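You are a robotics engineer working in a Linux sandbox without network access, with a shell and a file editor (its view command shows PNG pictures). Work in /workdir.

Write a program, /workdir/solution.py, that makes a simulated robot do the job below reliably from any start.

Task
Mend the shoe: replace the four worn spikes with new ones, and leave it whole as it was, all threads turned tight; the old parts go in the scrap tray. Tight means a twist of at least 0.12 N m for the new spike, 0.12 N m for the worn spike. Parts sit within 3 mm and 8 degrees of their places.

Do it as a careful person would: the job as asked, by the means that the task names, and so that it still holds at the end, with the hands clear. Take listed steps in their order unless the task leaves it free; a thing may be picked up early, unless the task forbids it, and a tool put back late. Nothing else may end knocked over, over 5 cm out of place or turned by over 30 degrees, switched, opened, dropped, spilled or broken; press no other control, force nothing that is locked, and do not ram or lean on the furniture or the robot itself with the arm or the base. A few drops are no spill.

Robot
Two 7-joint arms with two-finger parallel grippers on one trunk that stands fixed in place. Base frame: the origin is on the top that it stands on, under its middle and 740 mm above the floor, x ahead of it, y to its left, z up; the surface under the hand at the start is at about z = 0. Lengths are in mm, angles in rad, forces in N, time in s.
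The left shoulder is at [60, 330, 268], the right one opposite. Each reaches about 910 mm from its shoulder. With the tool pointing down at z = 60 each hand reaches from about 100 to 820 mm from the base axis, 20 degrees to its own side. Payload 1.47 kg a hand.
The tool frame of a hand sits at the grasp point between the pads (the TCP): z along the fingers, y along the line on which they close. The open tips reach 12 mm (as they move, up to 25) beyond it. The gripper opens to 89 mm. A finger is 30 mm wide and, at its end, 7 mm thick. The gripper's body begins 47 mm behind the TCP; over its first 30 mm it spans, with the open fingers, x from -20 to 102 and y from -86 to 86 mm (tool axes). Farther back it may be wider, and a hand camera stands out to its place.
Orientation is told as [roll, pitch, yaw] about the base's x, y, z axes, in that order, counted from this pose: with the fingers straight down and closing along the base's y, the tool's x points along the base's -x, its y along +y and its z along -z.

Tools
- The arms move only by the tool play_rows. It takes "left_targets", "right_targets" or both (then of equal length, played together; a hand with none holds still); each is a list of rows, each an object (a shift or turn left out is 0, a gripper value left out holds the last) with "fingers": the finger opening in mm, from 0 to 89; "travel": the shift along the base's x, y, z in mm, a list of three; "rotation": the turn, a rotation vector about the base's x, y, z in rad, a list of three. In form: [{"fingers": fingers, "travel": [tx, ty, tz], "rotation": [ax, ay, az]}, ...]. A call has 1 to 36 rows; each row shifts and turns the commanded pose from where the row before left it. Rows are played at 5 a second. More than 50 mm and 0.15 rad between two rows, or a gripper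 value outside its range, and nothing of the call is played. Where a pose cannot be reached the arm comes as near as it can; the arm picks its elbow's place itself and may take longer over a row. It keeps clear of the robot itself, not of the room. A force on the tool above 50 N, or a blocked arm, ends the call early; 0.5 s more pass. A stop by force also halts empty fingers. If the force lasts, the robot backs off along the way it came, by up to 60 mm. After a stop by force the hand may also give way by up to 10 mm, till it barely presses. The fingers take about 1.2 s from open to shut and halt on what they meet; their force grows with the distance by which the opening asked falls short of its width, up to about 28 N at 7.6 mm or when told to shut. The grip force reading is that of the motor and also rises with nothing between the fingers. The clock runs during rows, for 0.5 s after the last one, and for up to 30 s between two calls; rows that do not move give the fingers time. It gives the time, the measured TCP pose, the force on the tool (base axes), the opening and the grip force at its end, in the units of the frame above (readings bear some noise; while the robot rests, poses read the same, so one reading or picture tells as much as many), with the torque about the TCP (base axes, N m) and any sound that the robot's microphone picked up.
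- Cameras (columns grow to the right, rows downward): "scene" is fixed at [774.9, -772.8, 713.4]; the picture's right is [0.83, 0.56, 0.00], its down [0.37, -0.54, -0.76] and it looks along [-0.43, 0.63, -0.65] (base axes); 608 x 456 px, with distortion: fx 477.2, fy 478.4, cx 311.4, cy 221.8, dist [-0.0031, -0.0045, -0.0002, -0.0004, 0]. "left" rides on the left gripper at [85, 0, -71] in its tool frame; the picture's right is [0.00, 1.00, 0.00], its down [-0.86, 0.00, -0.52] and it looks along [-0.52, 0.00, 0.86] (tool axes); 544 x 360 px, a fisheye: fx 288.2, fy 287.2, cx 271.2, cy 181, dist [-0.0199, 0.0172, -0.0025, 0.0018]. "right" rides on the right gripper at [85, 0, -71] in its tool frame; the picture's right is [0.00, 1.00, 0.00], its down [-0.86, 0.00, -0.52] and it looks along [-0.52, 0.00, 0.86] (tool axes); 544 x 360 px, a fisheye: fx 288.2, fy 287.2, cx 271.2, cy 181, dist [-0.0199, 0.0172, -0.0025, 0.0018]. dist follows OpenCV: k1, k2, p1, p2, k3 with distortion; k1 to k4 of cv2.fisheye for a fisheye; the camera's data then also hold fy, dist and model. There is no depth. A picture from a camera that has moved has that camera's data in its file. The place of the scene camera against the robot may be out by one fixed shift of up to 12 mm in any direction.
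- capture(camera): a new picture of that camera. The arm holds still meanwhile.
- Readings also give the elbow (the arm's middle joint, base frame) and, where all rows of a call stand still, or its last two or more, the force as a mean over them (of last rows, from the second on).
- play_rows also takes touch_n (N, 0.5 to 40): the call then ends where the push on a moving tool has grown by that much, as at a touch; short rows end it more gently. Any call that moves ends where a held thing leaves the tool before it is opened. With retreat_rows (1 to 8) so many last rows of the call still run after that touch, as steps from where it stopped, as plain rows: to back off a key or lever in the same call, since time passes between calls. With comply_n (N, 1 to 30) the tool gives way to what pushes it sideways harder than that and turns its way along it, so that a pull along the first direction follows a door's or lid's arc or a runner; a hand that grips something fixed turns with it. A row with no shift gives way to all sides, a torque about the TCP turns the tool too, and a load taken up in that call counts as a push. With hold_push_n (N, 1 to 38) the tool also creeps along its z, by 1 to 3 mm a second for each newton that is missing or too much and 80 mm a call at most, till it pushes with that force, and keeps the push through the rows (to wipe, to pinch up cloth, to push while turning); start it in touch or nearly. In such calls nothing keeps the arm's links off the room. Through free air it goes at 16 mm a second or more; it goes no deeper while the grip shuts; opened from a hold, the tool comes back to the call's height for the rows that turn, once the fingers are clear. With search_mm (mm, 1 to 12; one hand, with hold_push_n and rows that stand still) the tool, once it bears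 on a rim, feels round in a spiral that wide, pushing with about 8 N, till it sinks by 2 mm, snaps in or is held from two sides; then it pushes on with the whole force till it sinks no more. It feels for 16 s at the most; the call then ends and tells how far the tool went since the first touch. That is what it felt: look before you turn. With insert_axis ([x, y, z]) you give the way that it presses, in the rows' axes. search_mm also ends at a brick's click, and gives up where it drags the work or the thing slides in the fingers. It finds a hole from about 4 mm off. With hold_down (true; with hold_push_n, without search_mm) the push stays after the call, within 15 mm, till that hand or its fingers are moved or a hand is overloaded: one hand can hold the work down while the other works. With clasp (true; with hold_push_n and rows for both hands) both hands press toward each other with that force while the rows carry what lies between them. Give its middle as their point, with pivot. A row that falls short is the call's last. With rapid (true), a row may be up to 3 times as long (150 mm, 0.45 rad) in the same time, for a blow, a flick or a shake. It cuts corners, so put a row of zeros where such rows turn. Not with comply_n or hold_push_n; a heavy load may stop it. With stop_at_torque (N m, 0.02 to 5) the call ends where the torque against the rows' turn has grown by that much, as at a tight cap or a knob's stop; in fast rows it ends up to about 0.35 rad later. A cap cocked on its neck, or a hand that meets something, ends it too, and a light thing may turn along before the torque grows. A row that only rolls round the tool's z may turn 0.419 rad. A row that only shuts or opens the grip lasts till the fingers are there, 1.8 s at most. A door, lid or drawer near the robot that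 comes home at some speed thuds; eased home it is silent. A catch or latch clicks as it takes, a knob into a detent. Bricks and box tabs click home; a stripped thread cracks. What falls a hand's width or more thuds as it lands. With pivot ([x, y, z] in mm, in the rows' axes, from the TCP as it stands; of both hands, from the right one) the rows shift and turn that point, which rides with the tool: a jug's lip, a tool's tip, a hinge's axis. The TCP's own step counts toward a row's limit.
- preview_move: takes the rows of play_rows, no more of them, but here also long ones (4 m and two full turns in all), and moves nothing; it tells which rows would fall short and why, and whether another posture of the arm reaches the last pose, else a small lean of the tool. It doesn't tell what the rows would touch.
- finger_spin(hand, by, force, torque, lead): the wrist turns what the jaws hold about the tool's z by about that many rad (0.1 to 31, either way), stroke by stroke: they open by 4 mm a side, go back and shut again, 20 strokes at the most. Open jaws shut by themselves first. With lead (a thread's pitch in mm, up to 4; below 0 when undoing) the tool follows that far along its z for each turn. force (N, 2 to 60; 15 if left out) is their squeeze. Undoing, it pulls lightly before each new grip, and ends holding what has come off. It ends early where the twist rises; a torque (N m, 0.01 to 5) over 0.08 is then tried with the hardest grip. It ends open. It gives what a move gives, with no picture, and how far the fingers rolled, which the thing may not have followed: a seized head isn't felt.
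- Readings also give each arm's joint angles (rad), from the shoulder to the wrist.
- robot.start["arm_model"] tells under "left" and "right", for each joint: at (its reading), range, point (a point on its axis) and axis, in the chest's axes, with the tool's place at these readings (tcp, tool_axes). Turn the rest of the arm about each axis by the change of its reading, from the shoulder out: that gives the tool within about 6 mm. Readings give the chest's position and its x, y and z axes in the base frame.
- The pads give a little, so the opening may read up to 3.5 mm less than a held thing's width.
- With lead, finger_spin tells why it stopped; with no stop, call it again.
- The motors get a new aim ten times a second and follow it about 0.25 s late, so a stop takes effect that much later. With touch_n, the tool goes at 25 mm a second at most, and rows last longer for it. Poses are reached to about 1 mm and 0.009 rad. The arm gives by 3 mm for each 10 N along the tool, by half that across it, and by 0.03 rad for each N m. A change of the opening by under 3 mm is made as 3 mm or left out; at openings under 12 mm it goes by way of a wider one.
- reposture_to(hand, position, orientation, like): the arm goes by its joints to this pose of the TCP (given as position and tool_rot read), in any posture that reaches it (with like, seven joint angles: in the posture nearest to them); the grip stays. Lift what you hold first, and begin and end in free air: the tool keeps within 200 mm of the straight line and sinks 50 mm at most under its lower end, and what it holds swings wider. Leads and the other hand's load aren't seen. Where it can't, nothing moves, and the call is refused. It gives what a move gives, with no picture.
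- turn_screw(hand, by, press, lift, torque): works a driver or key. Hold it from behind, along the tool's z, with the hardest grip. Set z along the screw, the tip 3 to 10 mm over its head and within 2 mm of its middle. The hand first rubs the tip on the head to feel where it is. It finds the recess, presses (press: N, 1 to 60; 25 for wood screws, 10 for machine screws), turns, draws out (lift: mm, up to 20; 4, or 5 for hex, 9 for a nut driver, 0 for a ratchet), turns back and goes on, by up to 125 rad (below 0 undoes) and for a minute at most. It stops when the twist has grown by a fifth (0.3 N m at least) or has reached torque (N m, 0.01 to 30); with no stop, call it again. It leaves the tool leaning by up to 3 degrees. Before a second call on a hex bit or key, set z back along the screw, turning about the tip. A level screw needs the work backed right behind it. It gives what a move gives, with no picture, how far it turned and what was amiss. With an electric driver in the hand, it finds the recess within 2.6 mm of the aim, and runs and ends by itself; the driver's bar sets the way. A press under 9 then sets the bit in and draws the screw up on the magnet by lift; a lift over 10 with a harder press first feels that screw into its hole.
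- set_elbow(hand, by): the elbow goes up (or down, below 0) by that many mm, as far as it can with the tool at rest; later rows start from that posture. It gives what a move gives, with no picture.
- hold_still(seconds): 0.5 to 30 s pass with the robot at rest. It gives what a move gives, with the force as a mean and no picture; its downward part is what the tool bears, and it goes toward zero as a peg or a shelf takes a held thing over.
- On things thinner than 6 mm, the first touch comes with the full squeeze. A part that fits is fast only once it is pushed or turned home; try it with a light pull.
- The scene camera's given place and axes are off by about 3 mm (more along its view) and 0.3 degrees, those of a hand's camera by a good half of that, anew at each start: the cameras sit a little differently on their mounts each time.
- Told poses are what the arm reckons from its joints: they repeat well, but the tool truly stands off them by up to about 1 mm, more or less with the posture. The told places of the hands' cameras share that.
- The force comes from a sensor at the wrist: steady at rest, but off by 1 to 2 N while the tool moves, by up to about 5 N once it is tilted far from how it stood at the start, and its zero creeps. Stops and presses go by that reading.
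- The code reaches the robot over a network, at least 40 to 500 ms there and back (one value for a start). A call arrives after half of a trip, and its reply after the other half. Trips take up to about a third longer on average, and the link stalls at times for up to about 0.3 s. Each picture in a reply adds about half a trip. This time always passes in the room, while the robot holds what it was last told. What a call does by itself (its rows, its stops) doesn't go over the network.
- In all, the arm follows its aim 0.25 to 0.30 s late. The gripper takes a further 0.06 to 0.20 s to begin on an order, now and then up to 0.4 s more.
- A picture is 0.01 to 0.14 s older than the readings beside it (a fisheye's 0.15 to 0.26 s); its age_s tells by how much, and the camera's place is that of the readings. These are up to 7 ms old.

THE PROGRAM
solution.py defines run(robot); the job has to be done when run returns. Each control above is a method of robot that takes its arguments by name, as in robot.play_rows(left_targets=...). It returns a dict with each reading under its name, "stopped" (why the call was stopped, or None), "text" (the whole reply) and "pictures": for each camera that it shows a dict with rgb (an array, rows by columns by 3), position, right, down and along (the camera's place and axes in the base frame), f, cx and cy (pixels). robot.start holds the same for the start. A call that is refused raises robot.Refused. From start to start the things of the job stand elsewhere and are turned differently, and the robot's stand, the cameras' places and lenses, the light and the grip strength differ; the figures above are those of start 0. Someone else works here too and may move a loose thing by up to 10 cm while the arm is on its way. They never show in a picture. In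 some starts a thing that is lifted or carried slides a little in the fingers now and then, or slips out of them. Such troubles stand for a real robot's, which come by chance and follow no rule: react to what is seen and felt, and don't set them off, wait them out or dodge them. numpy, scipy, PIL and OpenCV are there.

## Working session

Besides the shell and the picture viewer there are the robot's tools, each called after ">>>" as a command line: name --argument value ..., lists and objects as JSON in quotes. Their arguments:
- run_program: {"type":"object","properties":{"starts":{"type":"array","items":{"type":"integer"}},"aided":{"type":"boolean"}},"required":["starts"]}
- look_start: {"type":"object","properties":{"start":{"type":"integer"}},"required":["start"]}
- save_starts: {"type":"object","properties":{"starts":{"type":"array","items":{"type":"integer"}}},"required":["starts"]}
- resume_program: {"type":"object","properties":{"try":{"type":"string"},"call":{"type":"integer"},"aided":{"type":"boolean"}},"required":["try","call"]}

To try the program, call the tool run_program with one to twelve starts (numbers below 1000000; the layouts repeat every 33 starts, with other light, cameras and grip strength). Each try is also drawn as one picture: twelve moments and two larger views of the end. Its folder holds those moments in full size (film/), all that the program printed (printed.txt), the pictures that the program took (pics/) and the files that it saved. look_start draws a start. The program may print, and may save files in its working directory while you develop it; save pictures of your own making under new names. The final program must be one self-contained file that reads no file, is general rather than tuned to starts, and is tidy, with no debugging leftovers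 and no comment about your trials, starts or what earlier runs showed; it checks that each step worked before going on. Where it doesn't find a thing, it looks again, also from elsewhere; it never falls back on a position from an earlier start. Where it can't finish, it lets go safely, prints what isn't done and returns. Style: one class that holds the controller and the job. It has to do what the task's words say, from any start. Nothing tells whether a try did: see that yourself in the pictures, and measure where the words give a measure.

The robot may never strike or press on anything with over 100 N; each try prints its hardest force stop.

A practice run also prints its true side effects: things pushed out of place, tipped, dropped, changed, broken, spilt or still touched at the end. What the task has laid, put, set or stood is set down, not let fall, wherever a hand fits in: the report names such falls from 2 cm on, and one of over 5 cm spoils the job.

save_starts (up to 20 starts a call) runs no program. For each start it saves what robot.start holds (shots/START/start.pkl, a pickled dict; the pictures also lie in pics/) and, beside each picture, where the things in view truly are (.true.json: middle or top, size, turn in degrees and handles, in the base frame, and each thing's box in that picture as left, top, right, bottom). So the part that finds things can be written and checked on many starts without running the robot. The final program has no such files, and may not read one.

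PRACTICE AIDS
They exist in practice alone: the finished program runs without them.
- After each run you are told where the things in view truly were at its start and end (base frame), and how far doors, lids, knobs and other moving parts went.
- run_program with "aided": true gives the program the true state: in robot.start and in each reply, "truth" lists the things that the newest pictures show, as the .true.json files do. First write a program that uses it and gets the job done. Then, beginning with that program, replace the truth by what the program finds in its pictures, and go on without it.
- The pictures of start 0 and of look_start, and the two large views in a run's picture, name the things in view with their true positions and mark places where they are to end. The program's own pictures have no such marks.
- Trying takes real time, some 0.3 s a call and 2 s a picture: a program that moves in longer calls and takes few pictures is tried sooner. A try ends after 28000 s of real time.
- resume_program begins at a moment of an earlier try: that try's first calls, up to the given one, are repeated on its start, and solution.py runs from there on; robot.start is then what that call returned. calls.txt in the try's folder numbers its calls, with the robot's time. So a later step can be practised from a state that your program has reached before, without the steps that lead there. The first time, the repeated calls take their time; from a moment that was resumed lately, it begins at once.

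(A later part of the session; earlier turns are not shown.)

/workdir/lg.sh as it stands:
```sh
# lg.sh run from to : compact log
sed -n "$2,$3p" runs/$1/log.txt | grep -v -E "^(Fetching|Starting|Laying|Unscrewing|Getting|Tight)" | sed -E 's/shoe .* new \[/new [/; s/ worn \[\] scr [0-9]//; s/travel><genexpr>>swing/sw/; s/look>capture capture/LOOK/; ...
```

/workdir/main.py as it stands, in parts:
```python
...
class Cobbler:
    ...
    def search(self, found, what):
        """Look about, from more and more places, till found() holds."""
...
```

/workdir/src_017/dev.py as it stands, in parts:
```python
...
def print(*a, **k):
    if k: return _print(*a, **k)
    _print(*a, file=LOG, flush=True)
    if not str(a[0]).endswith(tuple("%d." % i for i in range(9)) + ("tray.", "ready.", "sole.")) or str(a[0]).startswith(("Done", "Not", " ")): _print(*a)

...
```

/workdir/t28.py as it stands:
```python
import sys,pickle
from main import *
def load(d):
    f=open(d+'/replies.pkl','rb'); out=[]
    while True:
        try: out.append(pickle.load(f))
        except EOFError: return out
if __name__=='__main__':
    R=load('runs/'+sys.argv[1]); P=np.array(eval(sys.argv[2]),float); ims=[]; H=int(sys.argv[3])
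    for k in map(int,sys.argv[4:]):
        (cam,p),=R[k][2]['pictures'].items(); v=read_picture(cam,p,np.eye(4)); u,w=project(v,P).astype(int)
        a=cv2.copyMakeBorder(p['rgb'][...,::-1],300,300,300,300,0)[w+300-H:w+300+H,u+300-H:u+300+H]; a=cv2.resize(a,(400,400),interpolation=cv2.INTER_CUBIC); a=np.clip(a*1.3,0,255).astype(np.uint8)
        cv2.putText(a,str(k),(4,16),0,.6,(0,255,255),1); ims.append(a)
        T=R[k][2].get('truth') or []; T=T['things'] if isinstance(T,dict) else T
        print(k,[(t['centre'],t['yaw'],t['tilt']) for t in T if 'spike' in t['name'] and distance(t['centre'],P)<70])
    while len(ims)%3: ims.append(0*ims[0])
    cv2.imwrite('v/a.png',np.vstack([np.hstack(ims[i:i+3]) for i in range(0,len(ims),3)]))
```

```bash
cd /workdir && n=$(grep -n "^335 " runs/018_start43/log.txt | head -1 | cut -d: -f1); sh lg.sh 018_start43 $n $((n+22)) 200; n=$(grep -n "^361 " runs/018_start43/log.txt | head -1 | cut -d: -f1); sh lg.sh 018_start43 $n $((n+26)) 150;  grep "^353 " runs/018_start43/log.txt | cut -c200-; python - <<'E'
from t28 import *
R=load('runs/018_start43'); print(R[353][2]['text'][-700:])
ims=[cv2.resize(R[k][2]['pictures']['right']['rgb'][120:330,170:380,::-1],(500,500),interpolation=cv2.INTER_CUBIC) for k in (340,345,350) if 'pictures' in R[k][2] and R[k][2]['pictures']]
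cv2.imwrite('v/a.png',np.hstack(ims))
E
```

```text
335 sw r   t 668.5 p [702.9, -291.7, 133.4] F [-0.2, -0.8, 0.8] w 35.9 q [-0.393, 0.806, 0.689, 1.314, -0.513, 1.204, 1.897] 
336 look_at>LOOK right
   new [[706, -305, 7]]
   locate 1 [ 705.49 -305.73    7.  ] tilt 0 misfit 0.043 floor 0.0 truth [707, -307, 7] tilt 0 err [-1.51  1.27  0.  ]
337 sw r   t 670.4 p [705.7, -304.9, 90.1] F [0, -0.4, 0.4] w 35.9 q [-0.396, 0.859, 0.649, 1.344, -0.532, 1.117, 1.888] 
338 fetch>move r 1x{'travel': [-0.21, -0.83, -0.6]} {'touch_n': 10.0} t 671.3 p [705.6, -306.6, 89.4] F [-0.7, -0.8, 1] w 35.9  
339 fetch>LOOK right
   new [[706, -306, 7]]
   locate 2 [ 705.72 -303.79    1.4 ] tilt 0 misfit 0.039 floor 0.0 truth [707, -307, 7] tilt 0 err [-1.28  3.21 -5.6 ]
340 fetch>pick_up>move r 5x{'travel': [0.02, 0.56, -9.1]} {'touch_n': 10.0} t 674.4 p [705.2, -303.1, 43.2] F [-0.4, -1, 0.9] w 35.9  
341 fetch>pick_up>move r 1x{'travel': [0.52, -0.69, 0.7], 'rotation': [-0, 0, -0]}  t 675.4 p [705.9, -304.6, 43.9] F [-0.6, -0.8, 0.9] w 35.9  
342 fetch>pick_up>feel_toward r 14x{'travel': [-0.01, 0.06, -1.43]} {'touch_n': 5} t 678.9 p [705.9, -302.9, 25.2] F [-1.2, -0.7, 2.9] w 35.6  
343 fetch>pick_up>shut r 1x{'fingers': 0}  t 680.4 p [706.7, -302.8, 25.8] F [0.8, -0.7, 3.8] w 24.7  
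344 fetch>pick_up>withdraw r 7x{'travel': [-0, 0.02, 8.57]} {'touch_n': 10.0} t 683.4 p [705.3, -302, 85.1] F [-0.5, -0.4, 0.9] w 24.7  
345 look_in_hand>LOOK right
   new []
   inside [ 0.95  0.   24.41] axis [ 0. -0. -1.] truth [705, -306, 66] tilt 0 err [ 0.2   3.01 -5.3 ]
== starting a new spike in socket 8
346 sw r   t 685.5 p [702.3, -292.3, 133.1] F [0.2, -0.4, 1.4] w 24.7 q [-0.41, 0.815, 0.717, 1.316, -0.538, 1.21, 1.909] 
347 sw r   t 687.4 p [452.3, -79.8, 178.7] F [-0.5, -1, 0.9] w 24.7 q [-0.801, 0.831, 1.522, 1.958, -0.52, 1.279, 1.176] 
348 sw r   t 689.2 p [218.9, -98.5, 225.6] F [-0.7, -0.7, 0.7] w 24.7 q [-1.176, 0.988, 2.377, 2.583, -0.625, 1.424, 0.534] 
349 insert>move r 5x{'travel': [0.04, 0.09, -8.24]} {'touch_n': 10.0} t 691.5 p [219.2, -97.6, 184.1] F [-0.7, -0.4, 1] w 24.7  
361 tighten>straddle>move r 1x{'travel': [0.04, -3.51, 9.1]} {'touch_n': 10.0} t 720.1 p [219.3, -98.7, 176.7] F [-0.7, -0.8, 0.8] w 36.4  ['stops so 
362 tighten>straddle>feel_toward r 14x{'travel': [-0.01, 0.05, -1.41]} {'touch_n': 3.0} t 723.1 p [219.6, -97.9, 162.8] F [-0.7, -0.3, 0.8] w 36.4  ['
363 tighten>grip_at>move r 1x{'travel': [-0.46, -0.11, 3.5]} {'touch_n': 10.0} t 724.0 p [218.3, -98.6, 165.8] F [-0.2, -0.5, 0.8] w 36.4  ['stops so 
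364 tighten>grip_at>move r 1x{'travel': [0.84, 0.59, 0.5], 'rotation': [0, 0, 0.01]}  t 724.9 p [218.7, -97.8, 166.8] F [-0.2, -0.2, 1] w 36.4  ['stop
365 tighten>grip_at>shut r 1x{'fingers': 0}  t 726.4 p [219.3, -97.7, 166.8] F [-1, -0.2, 0.8] w 25.2  ['stops so far: 1, the hardest at 50 N']
366 insert>tighten>twist r 15x{'rotation': [0, 0, -0.14], 'travel': [0, 0, -0.07]} {'stop_at_torque': 0.1} t 730.4 p [219, -97.1, 165.2] F [-1.1, -0.9
367 insert>tighten>release r 1x{'fingers': 36.0}  t 731.7 p [219.1, -97.4, 165.1] F [-0.8, -0.7, 0.9] w 35.6  ['stops so far: 1, the hardest at 50 N']
368 grip_at>roll_back>twist r 7x{'rotation': [0, 0, 0.3], 'travel': [0, 0, 0.14]}  t 733.8 p [219.4, -97.8, 166.2] F [-0.7, -0.3, 1] w 35.6  ['stops s
369 tighten>grip_at>shut r 1x{'fingers': 0}  t 735.2 p [218.9, -97.8, 166.1] F [-1.8, 0.3, 1] w 24.7  ['stops so far: 1, the hardest at 50 N']
370 insert>tighten>twist r 15x{'rotation': [0, 0, -0.14], 'travel': [0, 0, -0.07]} {'stop_at_torque': 0.1} t 738.9 p [219, -96.9, 164.9] F [-0.9, 2.6,
371 insert>tighten>release r 1x{'fingers': 36.0}  t 740.2 p [218.8, -97.8, 164.6] F [-0.7, -0.6, 1] w 35.6  ['stops so far: 1, the hardest at 50 N']
372 grip_at>roll_back>twist r 7x{'rotation': [0, 0, 0.3], 'travel': [0, 0, 0.14]}  t 742.4 p [219.2, -97.8, 165.2] F [-0.5, -0.6, 1] w 35.6  ['stops s
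373 tighten>grip_at>move r 1x{'travel': [-0.06, -0.21, 1.1]} {'touch_n': 10.0} t 743.3 p [219.2, -97.8, 166.2] F [-0.3, -0.4, 0.8] w 35.6  ['stops so 
374 tighten>grip_at>shut r 1x{'fingers': 0}  t 744.6 p [219.1, -97.7, 166.2] F [-1.2, -0.7, 1] w 24.7  ['stops so far: 1, the hardest at 50 N']
375 insert>tighten>twist r 15x{'rotation': [0, 0, -0.14], 'travel': [0, 0, -0.07]} {'stop_at_torque': 0.1} t 748.4 p [219, -96.9, 165.3] F [0.3, 2.9, 
376 insert>tighten>release r 1x{'fingers': 36.0}  t 749.6 p [218.7, -98.1, 165.2] F [-0.4, -0.3, 0.8] w 35.6  ['stops so far: 1, the hardest at 50 N']
377 grip_at>roll_back>twist r 7x{'rotation': [0, 0, 0.3], 'travel': [0, 0, 0.14]}  t 752.0 p [219.4, -97.8, 165.6] F [-0.2, -0.5, 0.8] w 35.6  ['stops
378 tighten>grip_at>shut r 1x{'fingers': 0}  t 753.5 p [219.1, -97.7, 165.8] F [1.5, -1.3, 1] w 24.7  ['stops so far: 1, the hardest at 50 N']
379 insert>tighten>twist r 15x{'rotation': [0, 0, -0.14], 'travel': [0, 0, -0.07]} {'stop_at_torque': 0.1} t 755.3 p [218.9, -97.4, 165.5] F [-0.4, -0
380 insert>tighten>release r 1x{'fingers': 36.0}  t 756.6 p [218.9, -97.4, 165.4] F [-0.5, -0.3, 0.8] w 35.6  ['stops so far: 1, the hardest at 50 N']
381 grip_at>roll_back>twist r 3x{'rotation': [0, 0, 0.21], 'travel': [0, 0, 0.1]}  t 757.9 p [219, -97.3, 165.4] F [-0.5, -0.7, 0.8] w 35.6  ['stops s
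382 tighten>grip_at>move r 1x{'travel': [0.14, -0.71, 0.9]} {'touch_n': 10.0} t 758.8 p [218.6, -98.5, 166.4] F [-0.6, -0.5, 1.1] w 35.6  ['stops so f
383 tighten>grip_at>shut r 1x{'fingers': 0}  t 760.2 p [218.6, -98.5, 166.3] F [-0.3, -0.9, 1.3] w 24.4  ['stops so far: 1, the hardest at 50 N']
384 insert>tighten>twist r 31x{'rotation': [0, 0, -0.03], 'travel': [0, 0, -0.01]} {'stop_at_torque': 0.19} t 762.5 p [218.5, -98.5, 166.3] F [-0.3, -
385 insert>tighten>release r 1x{'fingers': 36.0}  t 763.8 p [218.5, -98.5, 166.3] F [-0.3, -0.4, 1.1] w 35.9  ['stops so far: 1, the hardest at 50 N']
386 tighten>leave_socket>move r 2x{'travel': [0, 0, 6]} {'touch_n': 10.0} t 764.9 p [218.4, -98.7, 178.1] F [-0.6, -0.5, 1] w 35.9  ['stops so far: 1,
387 tighten>leave_socket>withdraw r 3x{'travel': [0.02, 0, 6.67]} {'touch_n': 10.0} t 766.4 p [218.3, -98.4, 198.4] F [-0.7, -0.6, 0.7] w 35.9  ['stop
touch: [-2.0, -1.7, 0.1]', 'stops so far: 1, the hardest at 50 N', 'stopped in row 2 (right hand): the force on the tool passed its limit at 50 N (the readings are from after the stop); the commanded pose is now the measured one']
03, -0.002, -2.044]
right_force: [-0.5, -1.0, 1.3]
right_mean force: [-0.78, -1.2, 8.74]
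right_torque: [0.16, -0.14, 0.01]
right_grip_width: 24.7
right_grasp_force: 28.0
right_joint angles: [-1.175, 0.977, 2.239, 2.717, -0.754, 1.271, 0.524]
right_elbow: [185.1, -522.0, 458.9]
right joints allow a turn about the tool's z of: [3.142, -4.014]
the right tool went since the first touch: [-2.0, -1.7, 0.1]
chest position: [0.1, -0.2, 267.8]
chest axes: [[1.0, 0.0, 0.0], [0.0, 1.0, 0.0], [0.0, 0.0, 1.0]]
stops so far: 1, the hardest at 50 N
stopped in row 2 (right hand): the force on the tool passed its limit at 50 N (the readings are from after the stop); the commanded pose is now the measured one
```

View /workdir/v/a.png

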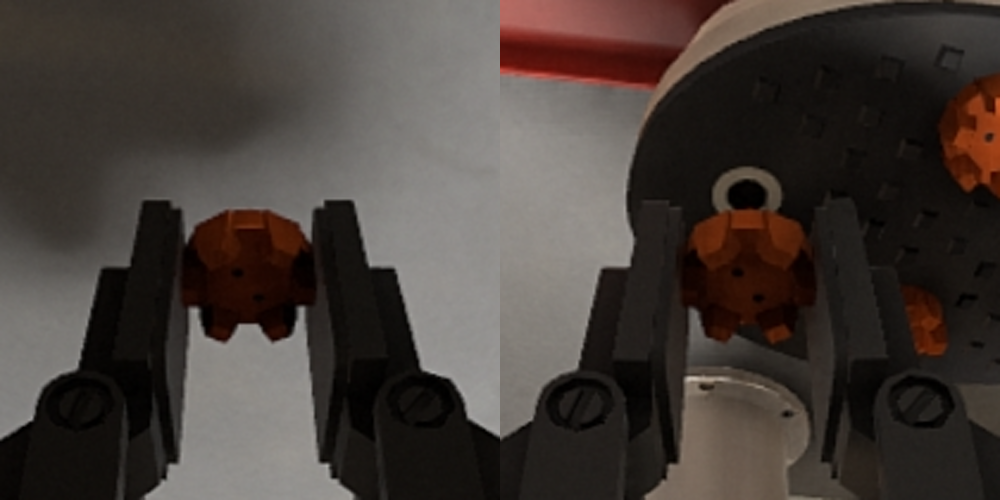

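```bash
cd /workdir && cat > t43.py <<'E'
import re,sys,glob
for d in sys.argv[1:]:
    L=open(d+'/log.txt').read().split('\n'); out=[]
    P=lambda l:[float(x) for x in re.search(r' p \[(.*?)\]',l)[1].split(',')]; T=lambda l:float(re.search(r' t ([\d.]+) p',l)[1]); F=lambda l:re.search(r' F (\[.*?\])',l)[1]
    for i,l in enumerate(L):
        if 'search_mm' in l:
            w=re.search(r'first touch: (\[.*?\])',l)
            nxt=[x for x in L[i+1:i+7] if 'lifts_off' in x]
            out.append('  touch %.1f -> %.1f %4.1fs went %s F %s %s'%(P(L[i-1])[2],P(l)[2],T(l)-T(L[i-1]),w and w[1],F(l),'held' if len(nxt)==2 else 'CAME OFF'))
    print(d); print('\n'.join(out))
E
python t43.py runs/018_* runs/017_* | cut -c1-110
```

```text
runs/018_start35
  touch 166.2 -> 166.1  6.7s went [-0.1, -0.2, -0.1] F [0.6, 0.7, 0.1] held
  touch 167.4 -> 167.4  6.1s went [-0.1, 0.0, 0.0] F [1.8, 1.4, 0.4] held
  touch 168.5 -> 167.3  5.7s went [-0.5, -0.3, 0.2] F [0.6, 0.8, -0.1] held
  touch 165.7 -> 164.4 17.2s went [-0.2, 0.1, -1.2] F [-2.6, -2.8, 14.1] held
runs/018_start36
  touch 166.7 -> 166.5  5.9s went [-0.3, -0.4, -0.2] F [1.4, 0.6, -0.1] held
  touch 166.5 -> 166.3  8.5s went [-0.1, -0.2, -0.2] F [-1.2, -0.5, 0.6] held
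  touch 166.5 -> 166.1  6.0s went [0.1, -0.2, -0.3] F [-1.0, 0.3, 0.0] held
  touch 166.8 -> 166.4  5.9s went [0.0, -0.2, -0.3] F [-1.7, 1.1, 0.2] held
runs/018_start37
  touch 166.8 -> 166.6  6.7s went [-0.3, -0.1, -0.2] F [0.8, 0.9, 0.2] held
  touch 167.4 -> 167.5  5.3s went [-0.1, -0.2, 0.0] F [-0.8, 0.6, 0.7] held
  touch 166.2 -> 166.0  5.6s went [-0.4, -0.3, -0.2] F [-1.0, 1.4, 0.8] held
  touch 166.5 -> 166.4  7.9s went [-0.2, -0.4, -0.1] F [0.5, 0.9, 0.4] held
runs/018_start38
  touch 165.7 -> 165.6  6.0s went [0.0, -0.1, -0.1] F [-0.6, 0.6, 0.6] held
  touch 166.2 -> 165.8 17.6s went [0.3, -0.1, -0.4] F [-0.7, -3.1, 7.7] held
  touch 166.9 -> 166.9  7.3s went [-0.3, -0.3, 0.0] F [-0.6, 1.1, 0.9] held
runs/018_start39
  touch 166.9 -> 166.7  6.8s went [0.0, -0.4, -0.2] F [-0.3, 0.7, 0.1] held
  touch 166.3 -> 166.3  5.3s went [-0.2, 0.3, 0.0] F [0.0, 0.7, 0.8] held
  touch 166.1 -> 165.9 17.5s went [-0.6, 0.3, -0.1] F [8.1, -4.9, 2.5] held
  touch 165.6 -> 165.5 17.5s went [-0.4, -0.6, -0.1] F [2.9, 4.6, 6.5] held
runs/018_start41
  touch 167.0 -> 167.0  5.9s went [-0.3, -0.3, 0.0] F [-0.2, 1.0, 0.0] held
  touch 166.9 -> 166.9  5.7s went [-0.1, -0.3, 0.0] F [-0.1, -0.2, 0.7] held
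  touch 167.1 -> 167.0  5.6s went [0.1, -0.3, -0.1] F [0.9, 1.3, 0.0] held
  touch 166.4 -> 166.4  5.8s went [-0.3, -0.4, 0.0] F [0.0, 0.6, 0.7] held
runs/018_start42
  touch 166.6 -> 166.6  6.9s went [-0.4, 0.0, 0.0] F [-0.2, 0.3, 0.4] held
  touch 165.4 -> 165.4  5.8s went [-0.2, -0.2, -0.1] F [-0.1, 0.4, -0.2] held
  touch 165.6 -> 165.4 17.2s went [0.1, -0.2, -0.2] F [2.8, -1.8, 5.7] held
  touch 166.1 -> 166.1  4.1s went [0.0, 0.2, -0.1] F [0.1, -1.3, 0.3] held
runs/018_start43
  touch 166.6 -> 166.1 17.3s went [0.1, 0.0, -0.7] F [3.3, -3.2, 6.5] held
  touch 167.1 -> 166.3 17.2s went [-0.8, 0.3, -0.8] F [3.7, -0.1, 10.4] held
  touch 165.9 -> 165.7 17.3s went [0.1, 0.7, -0.5] F [1.0, -4.0, 6.0] held
  touch 163.6 -> 163.7 11.7s went [-2.0, -1.7, 0.1] F [-0.5, -1.0, 1.3] held
runs/018_start44
  touch 165.5 -> 165.1 17.5s went [-0.8, 0.1, -0.4] F [-1.0, 6.4, 8.1] held
  touch 168.5 -> 167.7  8.1s went [-2.0, -2.7, -1.0] F [0.3, 0.7, 0.9] held
  touch 167.7 -> 167.5  5.7s went [-0.2, -0.2, -0.1] F [0.0, 0.3, 1.0] held
  touch 166.5 -> 166.5  5.5s went [0.1, -0.2, 0.0] F [-0.3, 0.2, 0.9] held
runs/018_start45
  touch 166.3 -> 165.8  9.9s went [-0.5, -0.1, -0.5] F [-0.3, -0.8, 0.5] held
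  touch 167.1 -> 166.8 17.3s went [-0.4, -0.4, -0.3] F [4.4, 2.9, 11.6] held
  touch 166.5 -> 166.6  5.3s went [0.0, -0.3, 0.1] F [-0.7, 1.1, 0.5] held
  touch 167.3 -> 167.1  5.4s went [0.0, -0.1, -0.1] F [0.2, 0.7, 0.5] held
runs/018_start47
  touch 168.9 -> 168.9  6.3s went [-0.2, -0.1, 0.0] F [0.8, 0.8, 0.5] held
  touch 166.4 -> 166.2  5.1s went [-0.1, -0.4, -0.1] F [0.2, 0.6, -0.2] held
  touch 167.4 -> 167.3  6.0s went [0.0, -0.4, -0.1] F [1.4, 0.2, -0.2] held
  touch 167.5 -> 165.7  5.6s went [0.3, -0.8, 0.0] F [-0.4, 0.2, 0.7] held
runs/018_start48
  touch 166.5 -> 166.3  9.6s went [-0.3, 0.0, -0.2] F [0.4, 0.1, -0.1] held
  touch 169.6 -> 169.4 17.2s went [0.1, -0.1, -0.1] F [-2.8, 1.0, 13.0] held
  touch 167.7 -> 166.7  3.8s went [1.3, -0.8, -0.9] F [-0.2, 0.4, -0.4] held
  touch 167.1 -> 166.7 17.3s went [0.2, -0.1, -0.3] F [-0.6, -2.0, 7.9] held
runs/017_start13
  touch 166.3 -> 166.0  5.9s went [-0.3, 0.2, -0.2] F [0.8, -0.5, 0.1] held
  touch 166.5 -> 166.2  5.0s went [-0.2, -0.2, -0.2] F [-0.9, 0.2, 0.1] held
  touch 166.2 -> 165.9  5.6s went [-0.2, 0.0, -0.2] F [1.2, 0.5, 0.5] held
  touch 167.3 -> 167.3  5.1s went [-0.3, -0.1, -0.1] F [0.6, -0.7, 0.7] held
runs/017_start22
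  touch 167.0 -> 166.3 17.3s went [0.2, -0.6, -0.6] F [1.2, 9.6, 4.4] held
  touch 167.8 -> 166.8  4.2s went [-1.2, -1.4, -1.0] F [1.3, 0.2, 0.0] held
  touch 166.4 -> 166.3  5.3s went [-0.3, 0.1, -0.1] F [0.7, 1.0, 0.1] held
  touch 167.1 -> 166.9  4.2s went [-0.1, -0.1, -0.2] F [0.9, 1.4, 0.3] held
runs/017_start26
  touch 166.8 -> 166.9  6.8s went [0.2, 0.3, 0.1] F [0.9, -2.5, -0.1] held
  touch 166.9 -> 167.0  6.4s went [0.0, 0.3, 0.1] F [0.5, -0.7, 0.2] held
  touch 166.0 -> 165.1 17.3s went [0.7, 0.6, -0.8] F [7.3, -0.4, 7.2] held
  touch 166.6 -> 166.6  5.7s went [-0.3, -0.1, 0.0] F [0.9, 0.0, 0.4] held
```

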